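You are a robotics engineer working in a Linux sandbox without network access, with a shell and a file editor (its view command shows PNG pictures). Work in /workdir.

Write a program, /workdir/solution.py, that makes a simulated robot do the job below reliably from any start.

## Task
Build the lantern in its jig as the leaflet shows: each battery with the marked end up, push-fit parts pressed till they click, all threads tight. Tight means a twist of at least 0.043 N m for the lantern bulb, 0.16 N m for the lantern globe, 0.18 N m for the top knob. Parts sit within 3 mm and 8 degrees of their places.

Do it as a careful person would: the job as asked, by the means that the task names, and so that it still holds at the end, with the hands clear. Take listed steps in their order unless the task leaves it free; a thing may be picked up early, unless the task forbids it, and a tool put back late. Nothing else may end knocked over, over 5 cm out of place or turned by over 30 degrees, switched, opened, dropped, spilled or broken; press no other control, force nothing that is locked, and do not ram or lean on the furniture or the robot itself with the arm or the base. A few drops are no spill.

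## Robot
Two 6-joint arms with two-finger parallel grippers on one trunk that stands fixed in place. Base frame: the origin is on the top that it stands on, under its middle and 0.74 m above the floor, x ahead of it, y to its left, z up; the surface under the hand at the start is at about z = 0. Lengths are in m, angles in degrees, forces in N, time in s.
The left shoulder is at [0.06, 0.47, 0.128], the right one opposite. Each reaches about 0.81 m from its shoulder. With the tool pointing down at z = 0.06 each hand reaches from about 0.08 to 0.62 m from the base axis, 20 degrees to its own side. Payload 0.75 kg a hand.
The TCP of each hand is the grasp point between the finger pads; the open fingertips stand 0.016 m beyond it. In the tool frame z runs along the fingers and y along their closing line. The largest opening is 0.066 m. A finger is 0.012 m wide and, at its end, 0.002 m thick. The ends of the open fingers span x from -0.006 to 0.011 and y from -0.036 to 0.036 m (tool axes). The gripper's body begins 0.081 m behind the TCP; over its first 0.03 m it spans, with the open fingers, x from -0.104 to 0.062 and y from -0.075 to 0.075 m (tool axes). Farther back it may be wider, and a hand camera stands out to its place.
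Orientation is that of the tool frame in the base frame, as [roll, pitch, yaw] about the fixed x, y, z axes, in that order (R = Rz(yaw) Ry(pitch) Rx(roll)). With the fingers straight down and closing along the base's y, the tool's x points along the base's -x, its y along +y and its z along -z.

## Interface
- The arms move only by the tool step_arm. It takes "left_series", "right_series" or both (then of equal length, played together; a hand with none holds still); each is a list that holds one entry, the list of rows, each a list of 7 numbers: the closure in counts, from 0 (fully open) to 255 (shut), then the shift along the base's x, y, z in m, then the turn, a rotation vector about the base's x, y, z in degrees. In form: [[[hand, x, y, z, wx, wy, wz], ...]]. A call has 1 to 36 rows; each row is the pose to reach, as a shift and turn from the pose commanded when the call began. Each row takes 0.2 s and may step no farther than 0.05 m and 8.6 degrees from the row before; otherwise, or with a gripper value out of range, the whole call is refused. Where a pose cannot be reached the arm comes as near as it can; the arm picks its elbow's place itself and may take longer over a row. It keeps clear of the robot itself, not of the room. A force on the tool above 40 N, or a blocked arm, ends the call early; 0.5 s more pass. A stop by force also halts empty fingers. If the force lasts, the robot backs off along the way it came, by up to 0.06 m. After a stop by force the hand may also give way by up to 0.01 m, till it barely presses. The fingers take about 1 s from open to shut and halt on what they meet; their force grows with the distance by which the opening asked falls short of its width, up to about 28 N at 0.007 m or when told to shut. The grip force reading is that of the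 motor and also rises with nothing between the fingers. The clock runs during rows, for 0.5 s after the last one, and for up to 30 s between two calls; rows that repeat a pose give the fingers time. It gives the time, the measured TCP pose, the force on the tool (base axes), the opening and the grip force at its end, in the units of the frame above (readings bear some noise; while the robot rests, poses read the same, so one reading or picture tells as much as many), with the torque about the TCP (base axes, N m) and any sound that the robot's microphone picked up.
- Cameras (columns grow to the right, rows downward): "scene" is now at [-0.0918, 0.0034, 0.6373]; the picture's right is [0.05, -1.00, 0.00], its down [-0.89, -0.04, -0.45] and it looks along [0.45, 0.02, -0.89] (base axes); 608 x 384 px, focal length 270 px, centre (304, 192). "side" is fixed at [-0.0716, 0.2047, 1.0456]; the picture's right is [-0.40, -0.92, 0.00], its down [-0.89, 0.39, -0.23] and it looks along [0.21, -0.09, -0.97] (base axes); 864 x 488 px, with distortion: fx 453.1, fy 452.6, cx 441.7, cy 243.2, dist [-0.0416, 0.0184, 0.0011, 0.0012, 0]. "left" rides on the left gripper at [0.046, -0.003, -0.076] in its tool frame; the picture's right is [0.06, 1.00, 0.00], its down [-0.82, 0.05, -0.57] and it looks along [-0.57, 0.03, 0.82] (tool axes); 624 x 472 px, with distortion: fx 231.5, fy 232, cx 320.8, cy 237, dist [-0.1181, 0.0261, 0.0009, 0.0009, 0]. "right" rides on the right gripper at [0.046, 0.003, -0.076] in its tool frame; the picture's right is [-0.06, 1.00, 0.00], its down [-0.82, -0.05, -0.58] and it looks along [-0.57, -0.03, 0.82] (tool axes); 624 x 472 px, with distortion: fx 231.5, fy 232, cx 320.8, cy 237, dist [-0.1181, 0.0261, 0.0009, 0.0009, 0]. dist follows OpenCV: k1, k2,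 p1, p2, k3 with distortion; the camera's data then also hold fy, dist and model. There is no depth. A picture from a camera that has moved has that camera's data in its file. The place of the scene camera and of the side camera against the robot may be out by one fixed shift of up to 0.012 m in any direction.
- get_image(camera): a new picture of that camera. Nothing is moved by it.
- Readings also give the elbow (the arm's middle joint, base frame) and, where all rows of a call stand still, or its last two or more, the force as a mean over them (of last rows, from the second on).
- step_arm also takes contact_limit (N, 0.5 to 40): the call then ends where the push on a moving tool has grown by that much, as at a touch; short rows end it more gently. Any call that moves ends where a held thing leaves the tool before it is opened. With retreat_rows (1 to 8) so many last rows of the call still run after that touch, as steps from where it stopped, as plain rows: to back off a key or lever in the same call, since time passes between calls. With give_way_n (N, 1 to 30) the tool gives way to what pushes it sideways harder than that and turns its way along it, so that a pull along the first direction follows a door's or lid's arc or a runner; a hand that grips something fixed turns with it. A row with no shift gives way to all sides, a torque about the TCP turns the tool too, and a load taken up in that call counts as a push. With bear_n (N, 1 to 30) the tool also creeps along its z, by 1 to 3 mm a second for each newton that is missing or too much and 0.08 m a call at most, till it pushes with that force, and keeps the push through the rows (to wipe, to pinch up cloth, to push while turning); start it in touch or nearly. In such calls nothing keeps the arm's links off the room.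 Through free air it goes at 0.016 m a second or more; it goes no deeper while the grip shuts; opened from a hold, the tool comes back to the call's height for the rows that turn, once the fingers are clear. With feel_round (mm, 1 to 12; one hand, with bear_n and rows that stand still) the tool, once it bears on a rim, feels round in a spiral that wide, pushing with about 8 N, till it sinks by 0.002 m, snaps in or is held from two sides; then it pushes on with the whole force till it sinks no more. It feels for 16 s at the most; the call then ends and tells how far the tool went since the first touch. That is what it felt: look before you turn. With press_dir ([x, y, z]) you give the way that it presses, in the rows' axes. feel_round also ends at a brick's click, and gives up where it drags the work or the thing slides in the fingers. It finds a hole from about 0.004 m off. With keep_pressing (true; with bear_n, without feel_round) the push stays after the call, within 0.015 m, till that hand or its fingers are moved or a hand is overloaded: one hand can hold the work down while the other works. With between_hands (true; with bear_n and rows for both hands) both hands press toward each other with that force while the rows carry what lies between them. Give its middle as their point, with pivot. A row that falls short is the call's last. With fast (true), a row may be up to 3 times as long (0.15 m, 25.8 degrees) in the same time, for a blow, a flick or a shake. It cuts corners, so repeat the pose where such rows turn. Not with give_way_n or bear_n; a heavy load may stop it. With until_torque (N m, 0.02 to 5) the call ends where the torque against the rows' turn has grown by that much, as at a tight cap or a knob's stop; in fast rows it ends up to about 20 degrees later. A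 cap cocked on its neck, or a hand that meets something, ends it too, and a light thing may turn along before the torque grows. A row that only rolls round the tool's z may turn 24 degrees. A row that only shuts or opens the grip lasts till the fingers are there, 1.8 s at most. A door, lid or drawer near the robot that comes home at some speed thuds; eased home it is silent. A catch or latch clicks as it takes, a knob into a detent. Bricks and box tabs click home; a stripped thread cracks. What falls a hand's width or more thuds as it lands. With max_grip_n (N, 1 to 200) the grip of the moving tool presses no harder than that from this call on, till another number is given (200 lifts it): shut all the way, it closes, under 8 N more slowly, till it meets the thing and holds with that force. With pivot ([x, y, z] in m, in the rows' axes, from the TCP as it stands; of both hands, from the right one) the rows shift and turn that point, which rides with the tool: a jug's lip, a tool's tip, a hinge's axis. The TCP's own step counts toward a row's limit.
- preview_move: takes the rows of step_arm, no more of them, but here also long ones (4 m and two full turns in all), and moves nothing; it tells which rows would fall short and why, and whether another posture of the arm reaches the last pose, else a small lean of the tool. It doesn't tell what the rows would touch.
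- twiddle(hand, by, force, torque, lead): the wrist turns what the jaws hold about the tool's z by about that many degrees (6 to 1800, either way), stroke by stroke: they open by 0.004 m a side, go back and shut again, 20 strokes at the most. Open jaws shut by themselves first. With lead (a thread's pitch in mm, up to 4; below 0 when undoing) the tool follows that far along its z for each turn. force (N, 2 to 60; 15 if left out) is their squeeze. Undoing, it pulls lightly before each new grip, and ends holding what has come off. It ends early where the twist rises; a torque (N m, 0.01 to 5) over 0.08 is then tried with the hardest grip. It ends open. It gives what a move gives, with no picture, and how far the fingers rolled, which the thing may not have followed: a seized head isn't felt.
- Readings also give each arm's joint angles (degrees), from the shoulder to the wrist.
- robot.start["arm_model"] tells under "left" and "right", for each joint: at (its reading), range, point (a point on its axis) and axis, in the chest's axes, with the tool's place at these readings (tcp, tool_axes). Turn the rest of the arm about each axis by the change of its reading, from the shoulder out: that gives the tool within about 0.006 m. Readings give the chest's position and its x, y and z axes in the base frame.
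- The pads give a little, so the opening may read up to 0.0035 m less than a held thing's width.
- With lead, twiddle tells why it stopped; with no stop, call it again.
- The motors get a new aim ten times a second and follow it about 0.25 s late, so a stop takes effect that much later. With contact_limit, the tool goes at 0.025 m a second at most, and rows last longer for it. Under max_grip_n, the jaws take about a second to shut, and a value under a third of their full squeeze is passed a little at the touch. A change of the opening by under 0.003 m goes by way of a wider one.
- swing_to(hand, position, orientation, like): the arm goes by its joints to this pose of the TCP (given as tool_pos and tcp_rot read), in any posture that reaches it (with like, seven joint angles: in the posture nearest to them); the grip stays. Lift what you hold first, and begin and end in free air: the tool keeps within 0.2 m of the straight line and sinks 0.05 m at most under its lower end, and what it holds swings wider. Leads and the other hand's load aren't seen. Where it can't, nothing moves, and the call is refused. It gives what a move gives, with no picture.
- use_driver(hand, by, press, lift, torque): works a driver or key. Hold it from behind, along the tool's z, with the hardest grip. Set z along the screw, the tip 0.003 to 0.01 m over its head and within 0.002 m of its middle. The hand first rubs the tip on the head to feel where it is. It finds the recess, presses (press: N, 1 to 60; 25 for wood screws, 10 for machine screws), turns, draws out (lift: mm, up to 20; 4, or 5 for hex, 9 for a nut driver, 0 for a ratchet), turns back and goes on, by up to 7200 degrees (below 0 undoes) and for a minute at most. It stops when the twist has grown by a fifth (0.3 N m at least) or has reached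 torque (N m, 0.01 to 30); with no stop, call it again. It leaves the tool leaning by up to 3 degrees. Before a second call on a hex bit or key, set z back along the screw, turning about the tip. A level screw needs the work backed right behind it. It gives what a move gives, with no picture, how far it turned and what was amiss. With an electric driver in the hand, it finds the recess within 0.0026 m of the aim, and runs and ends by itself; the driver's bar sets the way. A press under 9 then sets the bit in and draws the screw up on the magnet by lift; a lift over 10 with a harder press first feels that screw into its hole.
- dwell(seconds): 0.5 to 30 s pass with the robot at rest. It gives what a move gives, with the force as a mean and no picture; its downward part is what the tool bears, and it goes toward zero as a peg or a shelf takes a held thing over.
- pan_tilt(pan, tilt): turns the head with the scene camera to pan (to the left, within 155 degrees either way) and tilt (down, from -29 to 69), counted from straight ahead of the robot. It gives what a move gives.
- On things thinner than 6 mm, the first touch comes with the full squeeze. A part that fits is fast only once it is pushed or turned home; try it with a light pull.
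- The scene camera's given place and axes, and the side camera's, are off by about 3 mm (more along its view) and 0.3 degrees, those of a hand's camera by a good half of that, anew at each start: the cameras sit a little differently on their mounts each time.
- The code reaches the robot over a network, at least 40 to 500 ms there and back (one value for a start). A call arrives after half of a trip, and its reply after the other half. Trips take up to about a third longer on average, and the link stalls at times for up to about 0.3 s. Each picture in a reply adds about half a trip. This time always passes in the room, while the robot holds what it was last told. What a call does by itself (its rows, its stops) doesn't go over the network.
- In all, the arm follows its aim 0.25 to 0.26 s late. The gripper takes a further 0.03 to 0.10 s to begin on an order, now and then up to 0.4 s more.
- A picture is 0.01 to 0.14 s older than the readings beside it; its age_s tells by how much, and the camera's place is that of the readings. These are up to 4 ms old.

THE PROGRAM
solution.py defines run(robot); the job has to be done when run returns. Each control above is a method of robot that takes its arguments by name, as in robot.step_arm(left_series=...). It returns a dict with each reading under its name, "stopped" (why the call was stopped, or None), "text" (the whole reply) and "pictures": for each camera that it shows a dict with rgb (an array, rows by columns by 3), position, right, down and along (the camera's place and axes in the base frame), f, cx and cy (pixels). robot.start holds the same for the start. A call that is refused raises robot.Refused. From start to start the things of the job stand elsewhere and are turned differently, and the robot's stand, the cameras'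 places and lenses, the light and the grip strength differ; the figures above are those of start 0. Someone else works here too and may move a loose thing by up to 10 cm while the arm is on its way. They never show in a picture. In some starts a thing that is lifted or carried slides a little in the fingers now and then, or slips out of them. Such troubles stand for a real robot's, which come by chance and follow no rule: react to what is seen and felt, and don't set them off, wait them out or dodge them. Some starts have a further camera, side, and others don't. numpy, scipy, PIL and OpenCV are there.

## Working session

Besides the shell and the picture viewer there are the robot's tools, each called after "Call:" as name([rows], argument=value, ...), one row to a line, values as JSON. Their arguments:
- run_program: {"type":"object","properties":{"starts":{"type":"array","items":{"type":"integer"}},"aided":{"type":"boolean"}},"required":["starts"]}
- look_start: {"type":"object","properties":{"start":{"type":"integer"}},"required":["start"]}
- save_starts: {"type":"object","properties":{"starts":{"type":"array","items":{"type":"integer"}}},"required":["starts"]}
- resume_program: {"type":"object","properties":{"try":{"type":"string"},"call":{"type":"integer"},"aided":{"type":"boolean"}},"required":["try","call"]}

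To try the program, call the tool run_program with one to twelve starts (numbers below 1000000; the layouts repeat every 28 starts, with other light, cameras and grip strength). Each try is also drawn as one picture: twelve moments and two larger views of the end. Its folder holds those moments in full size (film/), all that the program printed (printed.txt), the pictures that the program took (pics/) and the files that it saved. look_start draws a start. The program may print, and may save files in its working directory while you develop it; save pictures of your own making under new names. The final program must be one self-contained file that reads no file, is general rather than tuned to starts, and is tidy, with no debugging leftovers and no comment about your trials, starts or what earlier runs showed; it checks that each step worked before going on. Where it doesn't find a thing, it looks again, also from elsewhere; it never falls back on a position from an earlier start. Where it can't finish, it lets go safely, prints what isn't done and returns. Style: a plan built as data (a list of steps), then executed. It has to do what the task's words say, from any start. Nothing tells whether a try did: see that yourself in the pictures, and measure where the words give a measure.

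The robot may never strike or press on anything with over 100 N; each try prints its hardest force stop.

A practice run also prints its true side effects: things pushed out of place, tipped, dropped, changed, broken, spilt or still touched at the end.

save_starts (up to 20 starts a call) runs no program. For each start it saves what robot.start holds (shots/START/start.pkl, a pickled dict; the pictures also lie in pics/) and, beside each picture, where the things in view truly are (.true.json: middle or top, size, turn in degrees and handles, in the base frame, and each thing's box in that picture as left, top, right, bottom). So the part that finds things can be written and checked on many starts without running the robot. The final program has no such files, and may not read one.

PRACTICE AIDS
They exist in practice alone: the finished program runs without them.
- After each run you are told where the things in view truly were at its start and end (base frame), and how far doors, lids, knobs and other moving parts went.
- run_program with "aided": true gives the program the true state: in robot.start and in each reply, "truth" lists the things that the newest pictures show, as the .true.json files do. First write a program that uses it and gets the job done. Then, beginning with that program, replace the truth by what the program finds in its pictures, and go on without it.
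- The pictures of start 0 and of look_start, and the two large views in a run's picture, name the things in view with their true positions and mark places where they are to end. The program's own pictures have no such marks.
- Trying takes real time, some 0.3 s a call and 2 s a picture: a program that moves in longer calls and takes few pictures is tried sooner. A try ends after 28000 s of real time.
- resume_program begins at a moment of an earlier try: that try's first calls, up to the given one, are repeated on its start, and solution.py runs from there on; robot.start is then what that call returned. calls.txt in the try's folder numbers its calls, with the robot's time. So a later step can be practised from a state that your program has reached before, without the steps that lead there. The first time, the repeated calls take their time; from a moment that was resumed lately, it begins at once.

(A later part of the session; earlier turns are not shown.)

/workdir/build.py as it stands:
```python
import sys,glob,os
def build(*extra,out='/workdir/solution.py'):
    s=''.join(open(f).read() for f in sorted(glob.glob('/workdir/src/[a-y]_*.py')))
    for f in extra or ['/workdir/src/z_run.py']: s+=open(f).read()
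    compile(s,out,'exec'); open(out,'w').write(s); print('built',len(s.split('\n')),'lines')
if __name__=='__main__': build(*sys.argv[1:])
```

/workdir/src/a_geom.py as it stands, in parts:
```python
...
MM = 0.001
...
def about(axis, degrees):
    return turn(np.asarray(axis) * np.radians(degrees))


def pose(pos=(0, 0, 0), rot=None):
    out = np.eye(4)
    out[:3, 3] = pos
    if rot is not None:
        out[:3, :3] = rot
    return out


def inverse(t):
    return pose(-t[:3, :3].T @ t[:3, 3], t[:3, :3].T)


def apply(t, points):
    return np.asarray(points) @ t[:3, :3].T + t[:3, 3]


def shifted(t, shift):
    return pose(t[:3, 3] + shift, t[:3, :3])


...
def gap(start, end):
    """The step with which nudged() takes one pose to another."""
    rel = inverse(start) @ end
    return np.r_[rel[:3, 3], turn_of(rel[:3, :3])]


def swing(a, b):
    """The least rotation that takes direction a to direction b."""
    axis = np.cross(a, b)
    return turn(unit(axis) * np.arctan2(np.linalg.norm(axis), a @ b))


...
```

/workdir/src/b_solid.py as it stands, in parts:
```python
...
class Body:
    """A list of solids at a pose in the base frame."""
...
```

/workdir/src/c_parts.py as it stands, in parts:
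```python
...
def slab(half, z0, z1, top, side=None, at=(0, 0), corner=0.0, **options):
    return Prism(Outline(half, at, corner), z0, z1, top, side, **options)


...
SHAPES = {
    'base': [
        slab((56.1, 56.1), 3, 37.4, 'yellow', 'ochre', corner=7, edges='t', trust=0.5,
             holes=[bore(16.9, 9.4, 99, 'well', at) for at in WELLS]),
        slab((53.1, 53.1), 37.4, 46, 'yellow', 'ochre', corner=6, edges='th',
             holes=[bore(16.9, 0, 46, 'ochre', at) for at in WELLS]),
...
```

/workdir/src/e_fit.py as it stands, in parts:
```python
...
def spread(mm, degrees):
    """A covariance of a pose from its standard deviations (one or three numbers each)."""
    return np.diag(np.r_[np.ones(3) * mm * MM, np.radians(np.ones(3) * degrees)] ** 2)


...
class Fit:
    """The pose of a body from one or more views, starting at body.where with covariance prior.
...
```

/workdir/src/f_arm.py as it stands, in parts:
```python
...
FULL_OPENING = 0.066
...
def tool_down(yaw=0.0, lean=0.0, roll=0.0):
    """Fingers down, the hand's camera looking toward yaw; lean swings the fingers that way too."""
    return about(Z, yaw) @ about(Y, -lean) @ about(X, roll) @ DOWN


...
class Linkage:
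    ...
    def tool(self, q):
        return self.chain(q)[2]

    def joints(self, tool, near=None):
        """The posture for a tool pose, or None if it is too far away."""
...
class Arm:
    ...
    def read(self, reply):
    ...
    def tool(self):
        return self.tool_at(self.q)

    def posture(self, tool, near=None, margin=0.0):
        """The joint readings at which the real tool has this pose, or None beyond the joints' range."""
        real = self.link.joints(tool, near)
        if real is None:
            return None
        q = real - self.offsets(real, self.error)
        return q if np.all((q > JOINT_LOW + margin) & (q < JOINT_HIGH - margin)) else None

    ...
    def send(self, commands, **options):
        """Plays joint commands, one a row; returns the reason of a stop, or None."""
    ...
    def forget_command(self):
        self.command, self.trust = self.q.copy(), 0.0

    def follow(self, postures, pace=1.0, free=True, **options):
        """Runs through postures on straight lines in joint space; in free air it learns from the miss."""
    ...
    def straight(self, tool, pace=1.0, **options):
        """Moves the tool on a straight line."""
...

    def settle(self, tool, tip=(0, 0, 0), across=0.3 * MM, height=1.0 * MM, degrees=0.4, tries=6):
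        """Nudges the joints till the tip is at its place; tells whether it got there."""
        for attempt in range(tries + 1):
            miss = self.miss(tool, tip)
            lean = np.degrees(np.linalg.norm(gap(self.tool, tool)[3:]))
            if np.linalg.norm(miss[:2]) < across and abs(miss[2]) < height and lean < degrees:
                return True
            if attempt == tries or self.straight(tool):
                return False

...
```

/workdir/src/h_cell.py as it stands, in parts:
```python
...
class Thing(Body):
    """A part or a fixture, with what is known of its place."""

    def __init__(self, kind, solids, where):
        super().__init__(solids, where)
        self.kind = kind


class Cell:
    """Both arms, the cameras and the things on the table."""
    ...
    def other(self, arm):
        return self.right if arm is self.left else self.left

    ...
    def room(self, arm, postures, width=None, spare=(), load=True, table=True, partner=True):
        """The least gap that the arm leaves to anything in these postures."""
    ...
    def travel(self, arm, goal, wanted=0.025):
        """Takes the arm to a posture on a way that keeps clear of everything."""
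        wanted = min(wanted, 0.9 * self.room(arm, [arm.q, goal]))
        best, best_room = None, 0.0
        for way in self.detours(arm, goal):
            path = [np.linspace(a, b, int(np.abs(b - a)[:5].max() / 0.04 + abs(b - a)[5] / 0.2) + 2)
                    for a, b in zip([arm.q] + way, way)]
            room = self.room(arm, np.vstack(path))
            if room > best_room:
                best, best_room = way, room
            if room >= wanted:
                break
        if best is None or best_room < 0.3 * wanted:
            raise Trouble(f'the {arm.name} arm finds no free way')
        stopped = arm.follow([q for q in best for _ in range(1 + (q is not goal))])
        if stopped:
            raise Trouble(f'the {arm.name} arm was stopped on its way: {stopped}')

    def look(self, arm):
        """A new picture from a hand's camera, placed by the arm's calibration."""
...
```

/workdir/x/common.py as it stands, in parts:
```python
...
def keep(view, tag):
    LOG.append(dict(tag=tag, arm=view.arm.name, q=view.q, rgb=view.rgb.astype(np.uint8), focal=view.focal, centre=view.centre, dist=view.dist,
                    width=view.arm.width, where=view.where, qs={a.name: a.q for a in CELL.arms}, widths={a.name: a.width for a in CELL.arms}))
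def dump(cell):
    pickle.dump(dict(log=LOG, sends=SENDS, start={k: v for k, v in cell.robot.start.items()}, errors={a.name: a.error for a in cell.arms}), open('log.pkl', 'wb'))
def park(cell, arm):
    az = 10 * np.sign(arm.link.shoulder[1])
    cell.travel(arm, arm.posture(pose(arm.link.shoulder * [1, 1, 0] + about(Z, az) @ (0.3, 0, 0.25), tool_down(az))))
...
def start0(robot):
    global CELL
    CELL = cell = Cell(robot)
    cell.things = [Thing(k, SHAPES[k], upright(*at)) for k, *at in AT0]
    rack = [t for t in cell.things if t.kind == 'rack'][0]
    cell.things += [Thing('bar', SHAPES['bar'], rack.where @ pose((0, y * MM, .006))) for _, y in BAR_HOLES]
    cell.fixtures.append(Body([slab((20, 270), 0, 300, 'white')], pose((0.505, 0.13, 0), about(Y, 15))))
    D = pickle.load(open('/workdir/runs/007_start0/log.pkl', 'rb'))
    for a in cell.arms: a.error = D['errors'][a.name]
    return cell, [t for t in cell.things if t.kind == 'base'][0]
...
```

```bash
cd /workdir; python3 - <<'EOF'
s=open('/workdir/src/f_arm.py').read()
a=s.index("    def settle(self")
s=s[:a]+'''    def settle(self, tool, tip=(0, 0, 0), across=0.7 * MM, height=1.0 * MM, degrees=0.7, tries=6):
        """Nudges the joints till the tip is at its place; tells whether it got there."""
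        for attempt in range(tries + 1):
            miss = self.miss(tool, tip)
            lean = np.degrees(np.linalg.norm(gap(self.tool, tool)[3:]))
            if np.linalg.norm(miss[:2]) < across and abs(miss[2]) < height and lean < degrees:
                return True
            if attempt == tries or self.straight(tool):
                return False

    def grip(self, width, **options):
        """Lets the joints rest and opens or shuts the fingers; a width of 0 squeezes."""
        self.closure = float(np.clip(255 * (1 - width / FULL_OPENING), 0, 255))
        return self.send([self.q], **options)

    def bear(self, newtons, rows=3, **options):
        """Lets the robot's own control push straight down."""
        self.send([self.command] * rows, bear_n=newtons, press_dir=[0, 0, -1], **options)
        self.forget_command()
        return self.reply['text']
'''
open('/workdir/src/f_arm.py','w').write(s)
s=open('/workdir/src/h_cell.py').read()
s=s.replace('''    def __init__(self, kind, solids, where):
        super().__init__(solids, where)
        self.kind = kind
''','''    def __init__(self, kind, where):
        super().__init__(SHAPES[kind], where)
        self.kind, self.fitted = kind, False
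''')
s=s.replace("stopped = arm.follow([q for q in best for _ in range(1 + (q is not goal))])","stopped = arm.follow(best)")
open('/workdir/src/h_cell.py','w').write(s)
s=open('/workdir/x/common.py').read()
s=s.replace("Thing(k, SHAPES[k], upright","Thing(k, upright").replace("Thing('bar', SHAPES['bar'], ","Thing('bar', ")
s+='''
class Proxy:
    """counts calls, prints remarks"""
    def __init__(s, robot, n=0): s.robot, s.n, s.start, s.Refused, s.clock = robot, n, robot.start, robot.Refused, 0
    def __getattr__(s, name):
        def call(**kw):
            r = getattr(s.robot, name)(**kw); s.n += 1; s.clock = r.get('clock', s.clock)
            if name != 'get_image':
                extra = [l for l in r['text'].split('\\n') if l and not l.startswith(('clock', 'left_', 'right_', 'chest', 'head', 'left joints', 'right joints'))]
                if extra: print('   >>', s.n, ' | '.join(extra)[:420])
            return r
        return call
def save_state(cell, name):
    st = dict(n=cell.robot.n, start=cell.robot.start, things=[{k: v for k, v in t.__dict__.items() if k != 'solids'} for t in cell.things],
              arms=[{**{k: v for k, v in a.__dict__.items() if k not in ('robot', 'link', 'held', 'send')}, 'held': cell.things.index(a.held) if a.held else None} for a in cell.arms])
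    pickle.dump(st, open('state_%s.pkl' % name, 'wb')); print('== state', name, 'call', cell.robot.n, 'clock', cell.robot.clock)
def load_state(robot, run, name):
    global CELL
    import glob
    st = pickle.load(open(glob.glob('/workdir/runs/%s*/state_%s.pkl' % (run, name))[0], 'rb'))
    p = Proxy(robot, st['n']); p.start = st['start']; CELL = cell = Cell(p)
    for d in st['things']:
        t = Thing(d['kind'], d['where']); t.__dict__.update(d); cell.things.append(t)
    for a, d in zip(cell.arms, st['arms']):
        a.__dict__.update(d); a.held = None if d['held'] is None else cell.things[d['held']]
    cell.fixtures.append(Body([slab((20, 270), 0, 300, 'white')], pose((0.505, 0.13, 0), about(Y, 15))))
    return cell
def say(arm, goal, tag=''):
    print('%-10s miss %s rot %s F %s w %.1f' % (tag, arm.miss(goal) / MM, np.degrees(arm.tool[:3, :3] @ gap(arm.tool, goal)[3:]), arm.force, arm.width / MM))
'''
open('/workdir/x/common.py','w').write(s)
EOF
cat > x/work.py <<'EOF'

from collections import namedtuple
Part = namedtuple('Part', 'tips width top period yaws entry clear')
PARTS = {
    'battery': Part(39, 32.8, 61.4, 0, [0], 36, 36), 'disc': Part(4.5, 24, 15, 0, [0], 11.5, 12),
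    'cover': Part(56.5, 52.8, 89.3, 360, range(0, 360, 15), 9, 50), 'cone': Part(7, 45, 27, 0, [0], 35, 35),
    'button': Part(3, 17.6, 15, 0, [0], 9, 15), 'bulb': Part(19, 17, 36.3, 0, [0], 12, 12),
    'tube': Part(28, 29, 48, 0, [0], 8.2, 36), 'gasket': Part(1.5, 60.2, 8, 0, [0], 14.5, 78),
    'globe': Part(70, 59.6, 123.3, 0, [0], 7, 70), 'bar': Part(82, 12, 103.5, 0, [0], 9.6, 12),
    'hood': Part(7.8, 38, 18, 180, [90], 36, 36), 'washer': Part(1.5, 26, 8, 0, [0], 18, 18),
    'knob': Part(4, 30, 20, 0, [0], 10, 10), 'handle': Part(58, 12.8, 75.5, 180, [90, -90], 9, 12)}
PAD = np.array([3, 0, 10]) * MM

def hold_of(kind, yaw, lean):
    rot = tool_down(yaw, lean)
    height = PARTS[kind].tips + 6 * np.cos(np.radians(lean)) + 6.5 * abs(np.sin(np.radians(lean)))
    return inverse(pose(Z * height * MM - rot @ PAD, rot))

def best_tool(cell, arm, thing, where, hold, opening, heights=(0, 5, 15, 40)):
    best = (-np.inf, None, None)
    for angle in range(0, 360, PARTS[thing.kind].period or 15):
        at = where @ pose(rot=about(Z, angle)); tool = at @ inverse(hold)
        qs = [arm.posture(shifted(tool, Z * h * MM), margin=0.06) for h in heights]
        if any(q is None for q in qs): continue
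        gaps = np.array([cell.room(arm, [q], opening, spare=[thing], load=False, partner=False) for q in qs]) / MM
        if gaps.min() < 0.3: continue
        score = np.minimum(gaps / (8 + np.array(heights) / 3), 1).sum() - 0.15 * abs(qs[0][5]) ** 2 / 3 - 0.3 * (qs[0][4] < 0.4)
        if score > best[0]: best = (score, tool, at)
    return best

def plan(cell, arm, thing, seat, leans=(0, 15, 30, 45, 60)):
    opening = min(PARTS[thing.kind].width + 12, 66) * MM
    options = []
    for lean in leans:
        for yaw in PARTS[thing.kind].yaws:
            hold = hold_of(thing.kind, yaw, lean)
            a = best_tool(cell, arm, thing, thing.where, hold, opening)
            if a[1] is None: continue
            b = best_tool(cell, arm, thing, seat, hold, min(PARTS[thing.kind].width + 5, 66) * MM)
            if b[1] is not None: options.append((min(a[0], b[0]) + 0.1 * (a[0] + b[0]) - lean / 40, lean, hold, a, b))
        if options and max(o[0] for o in options) > 2.5: break
    if not options: return None
    o = max(options, key=lambda o: o[0]); print('plan', thing.kind, arm.name, 'lean', o[1], 'scores %.2f %.2f' % (o[3][0], o[4][0]))
    return o[2], o[3][2], o[4][2]

def in_hand(cell, arm, prior=None, tag=''):
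    v = cell.look(arm); keep(v, 'hand ' + arm.held.kind); v.doubt = spread(0, 0); before = arm.in_hand
    f = Fit(Body(arm.held.solids, arm.tool @ arm.in_hand), [v], spread(np.array([1.5, 1.5, 1]), 1.5) if prior is None else prior); arm.in_hand = inverse(arm.tool) @ f.where
    print('  in hand', tag, (arm.in_hand[:3, 3] - before[:3, 3]) / MM, np.degrees(before[:3, :3] @ f.step[3:]), 'agree %.2f' % f.agreement, f.count, 'sd', (np.sqrt(np.diag(f.cov)) * np.r_[[1e3] * 3, [57] * 3]))
    return v

def pick(cell, arm, thing, hold, at):
    part = PARTS[thing.kind]; thing.where = at
    opening = min(part.width + 12, 66) * MM
    above = (part.top - part.tips + 25) * MM
    if arm.width < .06: arm.grip(FULL_OPENING)
    cell.travel(arm, arm.posture(shifted(at @ inverse(hold), Z * above)))
    v = cell.look(arm); keep(v, 'over ' + thing.kind)
    f = Fit(thing, [v], spread(np.array([3, 3, .4]), np.array([.01, .01, 3 if part.period else .01])) if thing.kind not in ('bar', 'handle') else spread(np.array([2, 2, .4]), 1.5)); thing.where = f.where
    print('  over', f.step[:3] / MM, 'agree %.2f' % f.agreement, f.count)
    grasp = thing.where @ inverse(hold)
    arm.closure = 255 * (1 - opening / FULL_OPENING)
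    n = cell.robot.n
    arm.settle(shifted(grasp, Z * (above - 20 * MM)), across=1.0 * MM, height=3 * MM)
    if above > .04: arm.straight(shifted(grasp, Z * 4 * MM))
    arm.settle(grasp, across=1.0 * MM, height=0.8 * MM); say(arm, grasp, ' at %d' % (cell.robot.n - n))
    arm.grip(0); say(arm, grasp, ' grip')
    arm.held, arm.in_hand = thing, inverse(arm.tool) @ thing.where
    arm.in_hand[1, 3] -= apply(arm.in_hand, (0, 0, (part.tips + 6) * MM))[1]
    arm.straight(shifted(arm.tool, Z * (.035 if thing.kind not in ('bar', 'handle') else .04)))
    in_hand(cell, arm, tag='lifted')

def goal_for(arm, seat, h):
    part = PARTS[arm.held.kind]
    if not part.period:
        now = arm.in_hand; rot = seat[:3, :3] @ arm.hold0[:3, :3].T
        rot = swing((rot @ now[:3, :3])[:, 2], seat[:3, 2]) @ rot
        return pose(seat[:3, 3] + Z * h * MM - rot @ now[:3, 3], rot)
    return shifted(seat, Z * h * MM) @ inverse(arm.in_hand)

def height(arm, seat): return (inverse(seat) @ arm.tool @ arm.in_hand)[:3, 3] / MM

def bring(cell, arm, seat, entry, clear):
    cell.travel(arm, arm.posture(goal_for(arm, seat, clear + 18)))
    n = cell.robot.n
    arm.settle(goal_for(arm, seat, clear + 8), arm.in_hand[:3, 3], across=1.5 * MM, height=3 * MM)
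    if clear > entry + 5: arm.straight(goal_for(arm, seat, entry + 8))
    in_hand(cell, arm, tag='above')
    ok = arm.settle(goal_for(arm, seat, entry + 2.5), arm.in_hand[:3, 3]); print('  aligned', ok, cell.robot.n - n, height(arm, seat))

def lower(cell, arm, seat, hs):
    for h in hs:
        arm.straight(goal_for(arm, seat, h), free=False); print('   to', h, height(arm, seat), 'F', arm.force)

def release(cell, arm, seat, up):
    thing = arm.held; part = PARTS[thing.kind]
    arm.grip(min(part.width + 5, 66) * MM); arm.held = None; thing.where = seat
    arm.straight(shifted(arm.tool, Z * up * MM), free=False)
    arm.grip(FULL_OPENING)
    v = cell.look(arm); keep(v, 'after ' + thing.kind)
    f = Fit(thing, [v], spread(np.array([1, 1, 3]), 2)); print('  after', f.step[:3] / MM, np.degrees(f.step[3:]), 'agree %.2f' % f.agreement, f.count)

def move(cell, arm, thing, seat, leans=(0, 15, 30, 45, 60)):
    park(cell, cell.other(arm))
    hold, at, seat = plan(cell, arm, thing, seat, leans); arm.hold0 = hold
    pick(cell, arm, thing, hold, at)
    return seat
def get(cell, kind, i=0): return [t for t in cell.things if t.kind == kind][i]
EOF
cat > x/e3.py <<'EOF'

def run(robot):
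    cell, base = start0(Proxy(robot))
    L, R = cell.arms
    try:
        for i, (x, y) in zip((3, 2, 1), ((-23, 23), (23, -23), (23, 23))):
            t = get(cell, 'battery', i); seat = move(cell, L, t, base.where @ pose((x * MM, y * MM, 9.9 * MM)))
            bring(cell, L, seat, 36, 36)
            if i == 3: lower(cell, L, seat, (31, 15, 2, -2))
            else:
                t0 = cell.robot.clock; L.bear(8, feel_round=3); print('  bear', height(L, seat), L.force, cell.robot.clock - t0)
            release(cell, L, seat, 45)
        save_state(cell, 'bat')
        t = get(cell, 'disc'); seat = move(cell, L, t, base.where @ pose((0, 0, 71.3 * MM)))
        bring(cell, L, seat, 11.5, 12); L.bear(8, feel_round=3); print('  bear', height(L, seat), L.force); release(cell, L, seat, 35)
        save_state(cell, 'disc')
        t = get(cell, 'cover'); seat = move(cell, L, t, base.where @ pose((0, 0, 37.4 * MM)))
        bring(cell, L, seat, 9, 50); save_state(cell, 'cover_over')
        lower(cell, L, seat, (7, 4, 1, -1, -3, -5, -7))
        release(cell, L, seat, 55)
        save_state(cell, 'cover')
    finally:
        dump(cell)
EOF
python3 build.py x/common.py x/work.py x/e3.py
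```

```text
built 1215 lines
```

Call:
run_program(starts=[0], aided=true)

```text
start 0: the program crashed; ended at 0 s after 0 calls; force stops 0; side effects: none; picture: runs/010_start0/film.png
truly, at the start (base frame, m): large battery middle [0.203, -0.061, 0.031], turned 83.0 degrees; large battery middle [0.096, 0.149, 0.031], turned 46.0 degrees; large battery middle [0.169, 0.167, 0.031], turned 113.0 degrees; large battery middle [0.277, 0.288, 0.031], turned -63.0 degrees; contact disc middle [0.083, 0.28, 0.008], turned 47.0 degrees; reflector cone middle [0.231, -0.199, 0.014], turned 151.0 degrees; diffuser tube middle [0.41, 0.03, 0.024], turned -138.0 degrees; globe gasket middle [0.407, 0.17, 0.004], turned 115.0 degrees; lantern hood middle [0.311, 0.433, 0.009], turned 146.0 degrees; sealing washer middle [0.259, -0.009, 0.004], turned -105.0 degrees; battery cover middle [0.39, 0.28, 0.045], turned -90.0 degrees; switch button middle [0.258, -0.12, 0.008], turned 47.0 degrees; lantern bulb middle [0.299, -0.277, 0.019], turned 102.0 degrees; lantern globe middle [0.153, 0.065, 0.062], turned 131.0 degrees; guard bar middle [0.322, -0.049, 0.058], turned -79.0 degrees; guard bar middle [0.331, -0.094, 0.058], turned -79.0 degrees
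truly, at the end (base frame, m): large battery middle [0.203, -0.061, 0.031], turned 83.0 degrees; large battery middle [0.096, 0.149, 0.031], turned 46.0 degrees; large battery middle [0.169, 0.167, 0.031], turned 113.0 degrees; large battery middle [0.277, 0.288, 0.031], turned -63.0 degrees; contact disc middle [0.083, 0.28, 0.008], turned 47.0 degrees; reflector cone middle [0.231, -0.199, 0.014], turned 151.0 degrees; diffuser tube middle [0.41, 0.03, 0.024], turned -138.0 degrees; globe gasket middle [0.407, 0.17, 0.004], turned 115.0 degrees; lantern hood middle [0.311, 0.433, 0.009], turned 146.0 degrees; sealing washer middle [0.259, -0.009, 0.004], turned -105.0 degrees; battery cover middle [0.39, 0.28, 0.045], turned -90.0 degrees; switch button middle [0.258, -0.12, 0.008], turned 47.0 degrees; lantern bulb middle [0.299, -0.277, 0.019], turned 102.0 degrees; lantern globe middle [0.153, 0.065, 0.062], turned 131.0 degrees; guard bar middle [0.322, -0.049, 0.058], turned -79.0 degrees; guard bar middle [0.331, -0.094, 0.058], turned -79.0 degrees
Traceback (most recent call last):
  File "solution.py", line 1198, in run
    t = get(cell, 'battery', i); seat = move(cell, L, t, base.where @ pose((x * MM, y * MM, 9.9 * MM)))
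                                        ~~~~^^^^^^^^^^^^^^^^^^^^^^^^^^^^^^^^^^^^^^^^^^^^^^^^^^^^^^^^^^^
  File "solution.py", line 1187, in move
    park(cell, cell.other(arm))
    ~~~~^^^^^^^^^^^^^^^^^^^^^^^
  File "solution.py", line 1015, in park
    cell.travel(arm, arm.posture(pose(arm.link.shoulder * [1, 1, 0] + about(Z, az) @ (0.3, 0, 0.25), tool_down(az))))
    ~~~~~~~~~~~^^^^^^^^^^^^^^^^^^^^^^^^^^^^^^^^^^^^^^^^^^^^^^^^^^^^^^^^^^^^^^^^^^^^^^^^^^^^^^^^^^^^^^^^^^^^^^^^^^^^^^
  File "solution.py", line 932, in travel
    stopped = arm.follow(best)
  File "solution.py", line 726, in follow
    commands += [aims[-1]] * (np.abs(commands[-1] - commands[-2]).max() > 0.04)
                ~~~~~~~~~~~^~~~~~~~~~~~~~~~~~~~~~~~~~~~~~~~~~~~~~~~~~~~~~~~~~~~
TypeError: can't multiply sequence by non-int of type 'numpy.bool'
```

```bash
cd /workdir; sed -i 's/commands += \[aims\[-1\]\] \* (np.abs(commands\[-1\] - commands\[-2\]).max() > 0.04)/commands += [aims[-1]] * int(np.abs(commands[-1] - commands[-2]).max() > 0.04)/' src/f_arm.py
cat > smoke.py <<'EOF'
"""kinematic stand-in: echoes commands, blank pictures"""
import sys,runpy,pickle,os,io,contextlib,time,numpy as np
from scipy.spatial.transform import Rotation as Ro
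G=runpy.run_path('/workdir/solution.py')
class Mock:
    class Refused(Exception): pass
    def __init__(s):
        s.start=pickle.load(open('/workdir/runs/007_start0/log.pkl','rb'))['start']; s.r={k:v for k,v in s.start.items() if k not in('pictures',)}; s.n=0
        s.arm={h:G['Arm'](s,h) for h in('left','right')}
    def T(s,h): return G['pose'](s.r[h+'_tool_pos'],Ro.from_euler('xyz',s.r[h+'_tcp_rot'],degrees=True).as_matrix())
    def step_arm(s,**k):
        s.n+=1
        for h in('left','right'):
            if h+'_series' in k:
                rows=np.array(k[h+'_series'][0]); d=np.diff(np.vstack([np.zeros(7),rows]),axis=0); R=Ro.from_rotvec(np.vstack([np.zeros(3),rows[:,4:]]),degrees=True)
                assert len(rows)<=36 and np.linalg.norm(d[:,1:4],axis=1).max()<=.05 and np.degrees((R[1:]*R[:-1].inv()).magnitude()).max()<=8.6
                t=s.T(h); t=G['pose'](t[:3,3]+rows[-1,1:4],R[-1].as_matrix()@t[:3,:3]); q=s.arm[h].link.joints(t,np.radians(np.delete(s.r[h+'_joint angles'],2)))
                s.r={**s.r,h+'_tool_pos':t[:3,3],h+'_tcp_rot':Ro.from_matrix(t[:3,:3]).as_euler('xyz',degrees=True),h+'_joint angles':np.insert(np.degrees(q),2,0),h+'_grip_width':.066*(1-rows[-1,0]/255)}
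        return {**s.r,'text':'','stopped':None}
    def get_image(s,camera):
        p=dict(s.start['pictures'][camera]); p['rgb']=p['rgb']*0
        if camera in s.arm:
            w=s.T(camera)@s.arm[camera].mount; p.update(position=w[:3,3],right=w[:3,0],down=w[:3,1],along=w[:3,2])
        return {'pictures':{camera:p},'text':'','stopped':None}
    def __getattr__(s,n): return lambda **k:{**s.r,'text':'','stopped':None}
m=Mock()
if len(sys.argv)>2:
    import glob
    st=pickle.load(open(glob.glob('/workdir/runs/%s*/state_%s.pkl'%tuple(sys.argv[1:3]))[0],'rb')); m.r={**m.r,**max((a['reply'] for a in st['arms']),key=lambda r:r['clock'])}
os.makedirs('/tmp/smoke',exist_ok=True); os.chdir('/tmp/smoke'); out=io.StringIO(); t=time.time()
try:
    with contextlib.redirect_stdout(out): G['run'](m)
finally: print('\n'.join(l for l in out.getvalue().split('\n') if l.startswith(('plan','skip','!')))); print('calls',m.n,'time %.0f'%(time.time()-t))
EOF
python3 build.py x/common.py x/work.py x/e3.py; python3 smoke.py
```

```text
built 1215 lines
plan battery left lean 0 scores 4.00 3.18
plan battery left lean 0 scores 4.00 3.18
plan battery left lean 0 scores 4.00 2.84
plan disc left lean 0 scores 3.54 3.79
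plan cover left lean 0 scores 3.98 4.00
calls 179 time 4
```

Call:
run_program(starts=[0], aided=true)

```text
start 0: the program crashed; ended at 70 s after 50 calls; force stops 0; side effects: lt tub was pushed out of place; lt tub is still touched; lt tub does not stay where it was left; lt cell3 does not stay where it was left; picture: runs/011_start0/film.png
truly, at the start (base frame, m): large battery middle [0.203, -0.061, 0.031], turned 83.0 degrees; large battery middle [0.096, 0.149, 0.031], turned 46.0 degrees; large battery middle [0.169, 0.167, 0.031], turned 113.0 degrees; large battery middle [0.277, 0.288, 0.031], turned -63.0 degrees; contact disc middle [0.083, 0.28, 0.008], turned 47.0 degrees; reflector cone middle [0.231, -0.199, 0.014], turned 151.0 degrees; diffuser tube middle [0.41, 0.03, 0.024], turned -138.0 degrees; globe gasket middle [0.407, 0.17, 0.004], turned 115.0 degrees; lantern hood middle [0.311, 0.433, 0.009], turned 146.0 degrees; sealing washer middle [0.259, -0.009, 0.004], turned -105.0 degrees; battery cover middle [0.39, 0.28, 0.045], turned -90.0 degrees; switch button middle [0.258, -0.12, 0.008], turned 47.0 degrees; lantern bulb middle [0.299, -0.277, 0.019], turned 102.0 degrees; lantern globe middle [0.153, 0.065, 0.062], turned 131.0 degrees; guard bar middle [0.322, -0.049, 0.058], turned -79.0 degrees; guard bar middle [0.331, -0.094, 0.058], turned -79.0 degrees
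truly, at the end (base frame, m): large battery middle [0.203, -0.061, 0.031], turned 83.0 degrees; large battery middle [0.096, 0.149, 0.031], turned 46.0 degrees; large battery middle [0.17, 0.117, 0.031], turned 114.0 degrees; large battery middle [0.27, 0.139, 0.065], turned -93.0 degrees; contact disc middle [0.083, 0.28, 0.008], turned 47.0 degrees; reflector cone middle [0.231, -0.199, 0.014], turned 151.0 degrees; diffuser tube middle [0.41, 0.03, 0.024], turned -138.0 degrees; globe gasket middle [0.407, 0.17, 0.004], turned 115.0 degrees; lantern hood middle [0.311, 0.433, 0.009], turned 146.0 degrees; sealing washer middle [0.259, -0.009, 0.004], turned -105.0 degrees; battery cover middle [0.39, 0.28, 0.045], turned -90.0 degrees; switch button middle [0.258, -0.12, 0.008], turned 47.0 degrees; lantern bulb middle [0.299, -0.277, 0.019], turned 102.0 degrees; lantern globe middle [0.153, 0.065, 0.062], turned 131.0 degrees; guard bar middle [0.322, -0.049, 0.058], turned -79.0 degrees; guard bar middle [0.331, -0.094, 0.058], turned -79.0 degrees
plan battery left lean 0 scores 4.00 3.18
  over [-0.16  0.21 -0.22] agree 0.85 80
 at 6      miss [ 0.21 -0.24  0.06] rot [-0.   -0.23 -0.1 ] F [-4.   3.7 -0.8] w 45.0
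 grip      miss [-0.2  -0.45  0.06] rot [-0.01 -0.22 -0.1 ] F [ 0.4 -1.2  2.5] w 31.6
  in hand lifted [-1.08 -0.86  0.04] [ 0.18 -0.2   0.  ] agree 0.97 64 sd [0.13 0.11 0.2  0.16 0.19 1.49]
  in hand above [0.37 0.01 0.02] [-0.06  0.4  -0.  ] agree 0.81 65 sd [0.2  0.13 0.2  0.18 0.26 1.49]
  aligned True 7 [-0.19  0.26 38.76]
   to 31 [ 0.14 -0.47 31.46] F [ 1.2 -1.5  1.2]
   to 15 [-0.24  0.17 15.03] F [ 0.8 -1.6  1.6]
   to 2 [-0.43  0.16  2.42] F [ 0.9 -2.   1.7]
   to -2 [-0.06  0.17 -0.59] F [ 1.  -1.4 12.7]
  after [0.32 0.26 0.16] [ 0.09 -0.89 -0.  ] agree 0.96 52
plan battery left lean 0 scores 4.00 3.18
  over [-0.46  1.02 -0.01] agree 0.01 80
 at 4      miss [-0.01 -0.02 -0.14] rot [ 0.15  0.17 -0.11] F [ 0.3 -2.   2.4] w 44.6
 grip      miss [ 0.18 -0.32 -0.12] rot [ 0.06  0.12 -0.11] F [-0.8  2.  -1.7] w 0.0
  in hand lifted [-0.  0.  0.] [0. 0. 0.] agree 0.00 50 sd [1.5  1.5  1.   1.49 1.49 1.49]
  in hand above [-0.05  0.21 -0.19] [-0.34  3.24  0.01] agree 0.21 47 sd [0.3  0.2  0.88 0.6  0.44 1.49]
  aligned True 4 [ 0.15 -0.21 37.73]
  bear [  4.3   -1.24 -22.77] [ 1.06 -1.64  2.19] 12.5
  after [-0.48  0.66 -0.17] [-2.43 -1.76 -0.  ] agree 0.08 25
plan battery left lean 0 scores 4.00 2.84
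Traceback (most recent call last):
  File "solution.py", line 1198, in run
    t = get(cell, 'battery', i); seat = move(cell, L, t, base.where @ pose((x * MM, y * MM, 9.9 * MM)))
                                        ~~~~^^^^^^^^^^^^^^^^^^^^^^^^^^^^^^^^^^^^^^^^^^^^^^^^^^^^^^^^^^^
  File "solution.py", line 1189, in move
    pick(cell, arm, thing, hold, at)
    ~~~~^^^^^^^^^^^^^^^^^^^^^^^^^^^^
  File "solution.py", line 1140, in pick
    cell.travel(arm, arm.posture(shifted(at @ inverse(hold), Z * above)))
    ~~~~~~~~~~~^^^^^^^^^^^^^^^^^^^^^^^^^^^^^^^^^^^^^^^^^^^^^^^^^^^^^^^^^^
  File "solution.py", line 931, in travel
    raise Trouble(f'the {arm.name} arm finds no free way')
<run_path>.Trouble: the left arm finds no free way
```

```bash
cd /workdir; head -c 5500 runs/011_start0/printed.txt
```

```text
plan battery left lean 0 scores 4.00 3.18
  over [-0.16  0.21 -0.22] agree 0.85 80
 at 6      miss [ 0.21 -0.24  0.06] rot [-0.   -0.23 -0.1 ] F [-4.   3.7 -0.8] w 45.0
 grip      miss [-0.2  -0.45  0.06] rot [-0.01 -0.22 -0.1 ] F [ 0.4 -1.2  2.5] w 31.6
  in hand lifted [-1.08 -0.86  0.04] [ 0.18 -0.2   0.  ] agree 0.97 64 sd [0.13 0.11 0.2  0.16 0.19 1.49]
  in hand above [0.37 0.01 0.02] [-0.06  0.4  -0.  ] agree 0.81 65 sd [0.2  0.13 0.2  0.18 0.26 1.49]
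  aligned True 7 [-0.19  0.26 38.76]
   to 31 [ 0.14 -0.47 31.46] F [ 1.2 -1.5  1.2]
   to 15 [-0.24  0.17 15.03] F [ 0.8 -1.6  1.6]
   to 2 [-0.43  0.16  2.42] F [ 0.9 -2.   1.7]
   to -2 [-0.06  0.17 -0.59] F [ 1.  -1.4 12.7]
  after [0.32 0.26 0.16] [ 0.09 -0.89 -0.  ] agree 0.96 52
plan battery left lean 0 scores 4.00 3.18
  over [-0.46  1.02 -0.01] agree 0.01 80
 at 4      miss [-0.01 -0.02 -0.14] rot [ 0.15  0.17 -0.11] F [ 0.3 -2.   2.4] w 44.6
 grip      miss [ 0.18 -0.32 -0.12] rot [ 0.06  0.12 -0.11] F [-0.8  2.  -1.7] w 0.0
  in hand lifted [-0.  0.  0.] [0. 0. 0.] agree 0.00 50 sd [1.5  1.5  1.   1.49 1.49 1.49]
  in hand above [-0.05  0.21 -0.19] [-0.34  3.24  0.01] agree 0.21 47 sd [0.3  0.2  0.88 0.6  0.44 1.49]
  aligned True 4 [ 0.15 -0.21 37.73]
  bear [  4.3   -1.24 -22.77] [ 1.06 -1.64  2.19] 12.5
  after [-0.48  0.66 -0.17] [-2.43 -1.76 -0.  ] agree 0.08 25
plan battery left lean 0 scores 4.00 2.84
Traceback (most recent call last):
  File "solution.py", line 1198, in run
    t = get(cell, 'battery', i); seat = move(cell, L, t, base.where @ pose((x * MM, y * MM, 9.9 * MM)))
                                        ~~~~^^^^^^^^^^^^^^^^^^^^^^^^^^^^^^^^^^^^^^^^^^^^^^^^^^^^^^^^^^^
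  File "solution.py", line 1189, in move
    pick(cell, arm, thing, hold, at)
    ~~~~^^^^^^^^^^^^^^^^^^^^^^^^^^^^
  File "solution.py", line 1140, in pick
    cell.travel(arm, arm.posture(shifted(at @ inverse(hold), Z * above)))
    ~~~~~~~~~~~^^^^^^^^^^^^^^^^^^^^^^^^^^^^^^^^^^^^^^^^^^^^^^^^^^^^^^^^^^
  File "solution.py", line 931, in travel
    raise Trouble(f'the {arm.name} arm finds no free way')
<run_path>.Trouble: the left arm finds no free way
```

```bash
cd /workdir; wc -l src/*.py x/*.py; cat build.py
```

```text
   80 src/a_geom.py
  192 src/b_solid.py
   84 src/c_parts.py
  127 src/d_view.py
   93 src/e_fit.py
  195 src/f_arm.py
   74 src/g_room.py
  156 src/h_cell.py
   32 x/cal1.py
   82 x/common.py
   53 x/e1.py
   27 x/e2.py
   23 x/e3.py
  108 x/work.py
 1326 total
import sys,glob,os
def build(*extra,out='/workdir/solution.py'):
    s=''.join(open(f).read() for f in sorted(glob.glob('/workdir/src/[a-y]_*.py')))
    for f in extra or ['/workdir/src/z_run.py']: s+=open(f).read()
    compile(s,out,'exec'); open(out,'w').write(s); print('built',len(s.split('\n')),'lines')
if __name__=='__main__': build(*sys.argv[1:])
```

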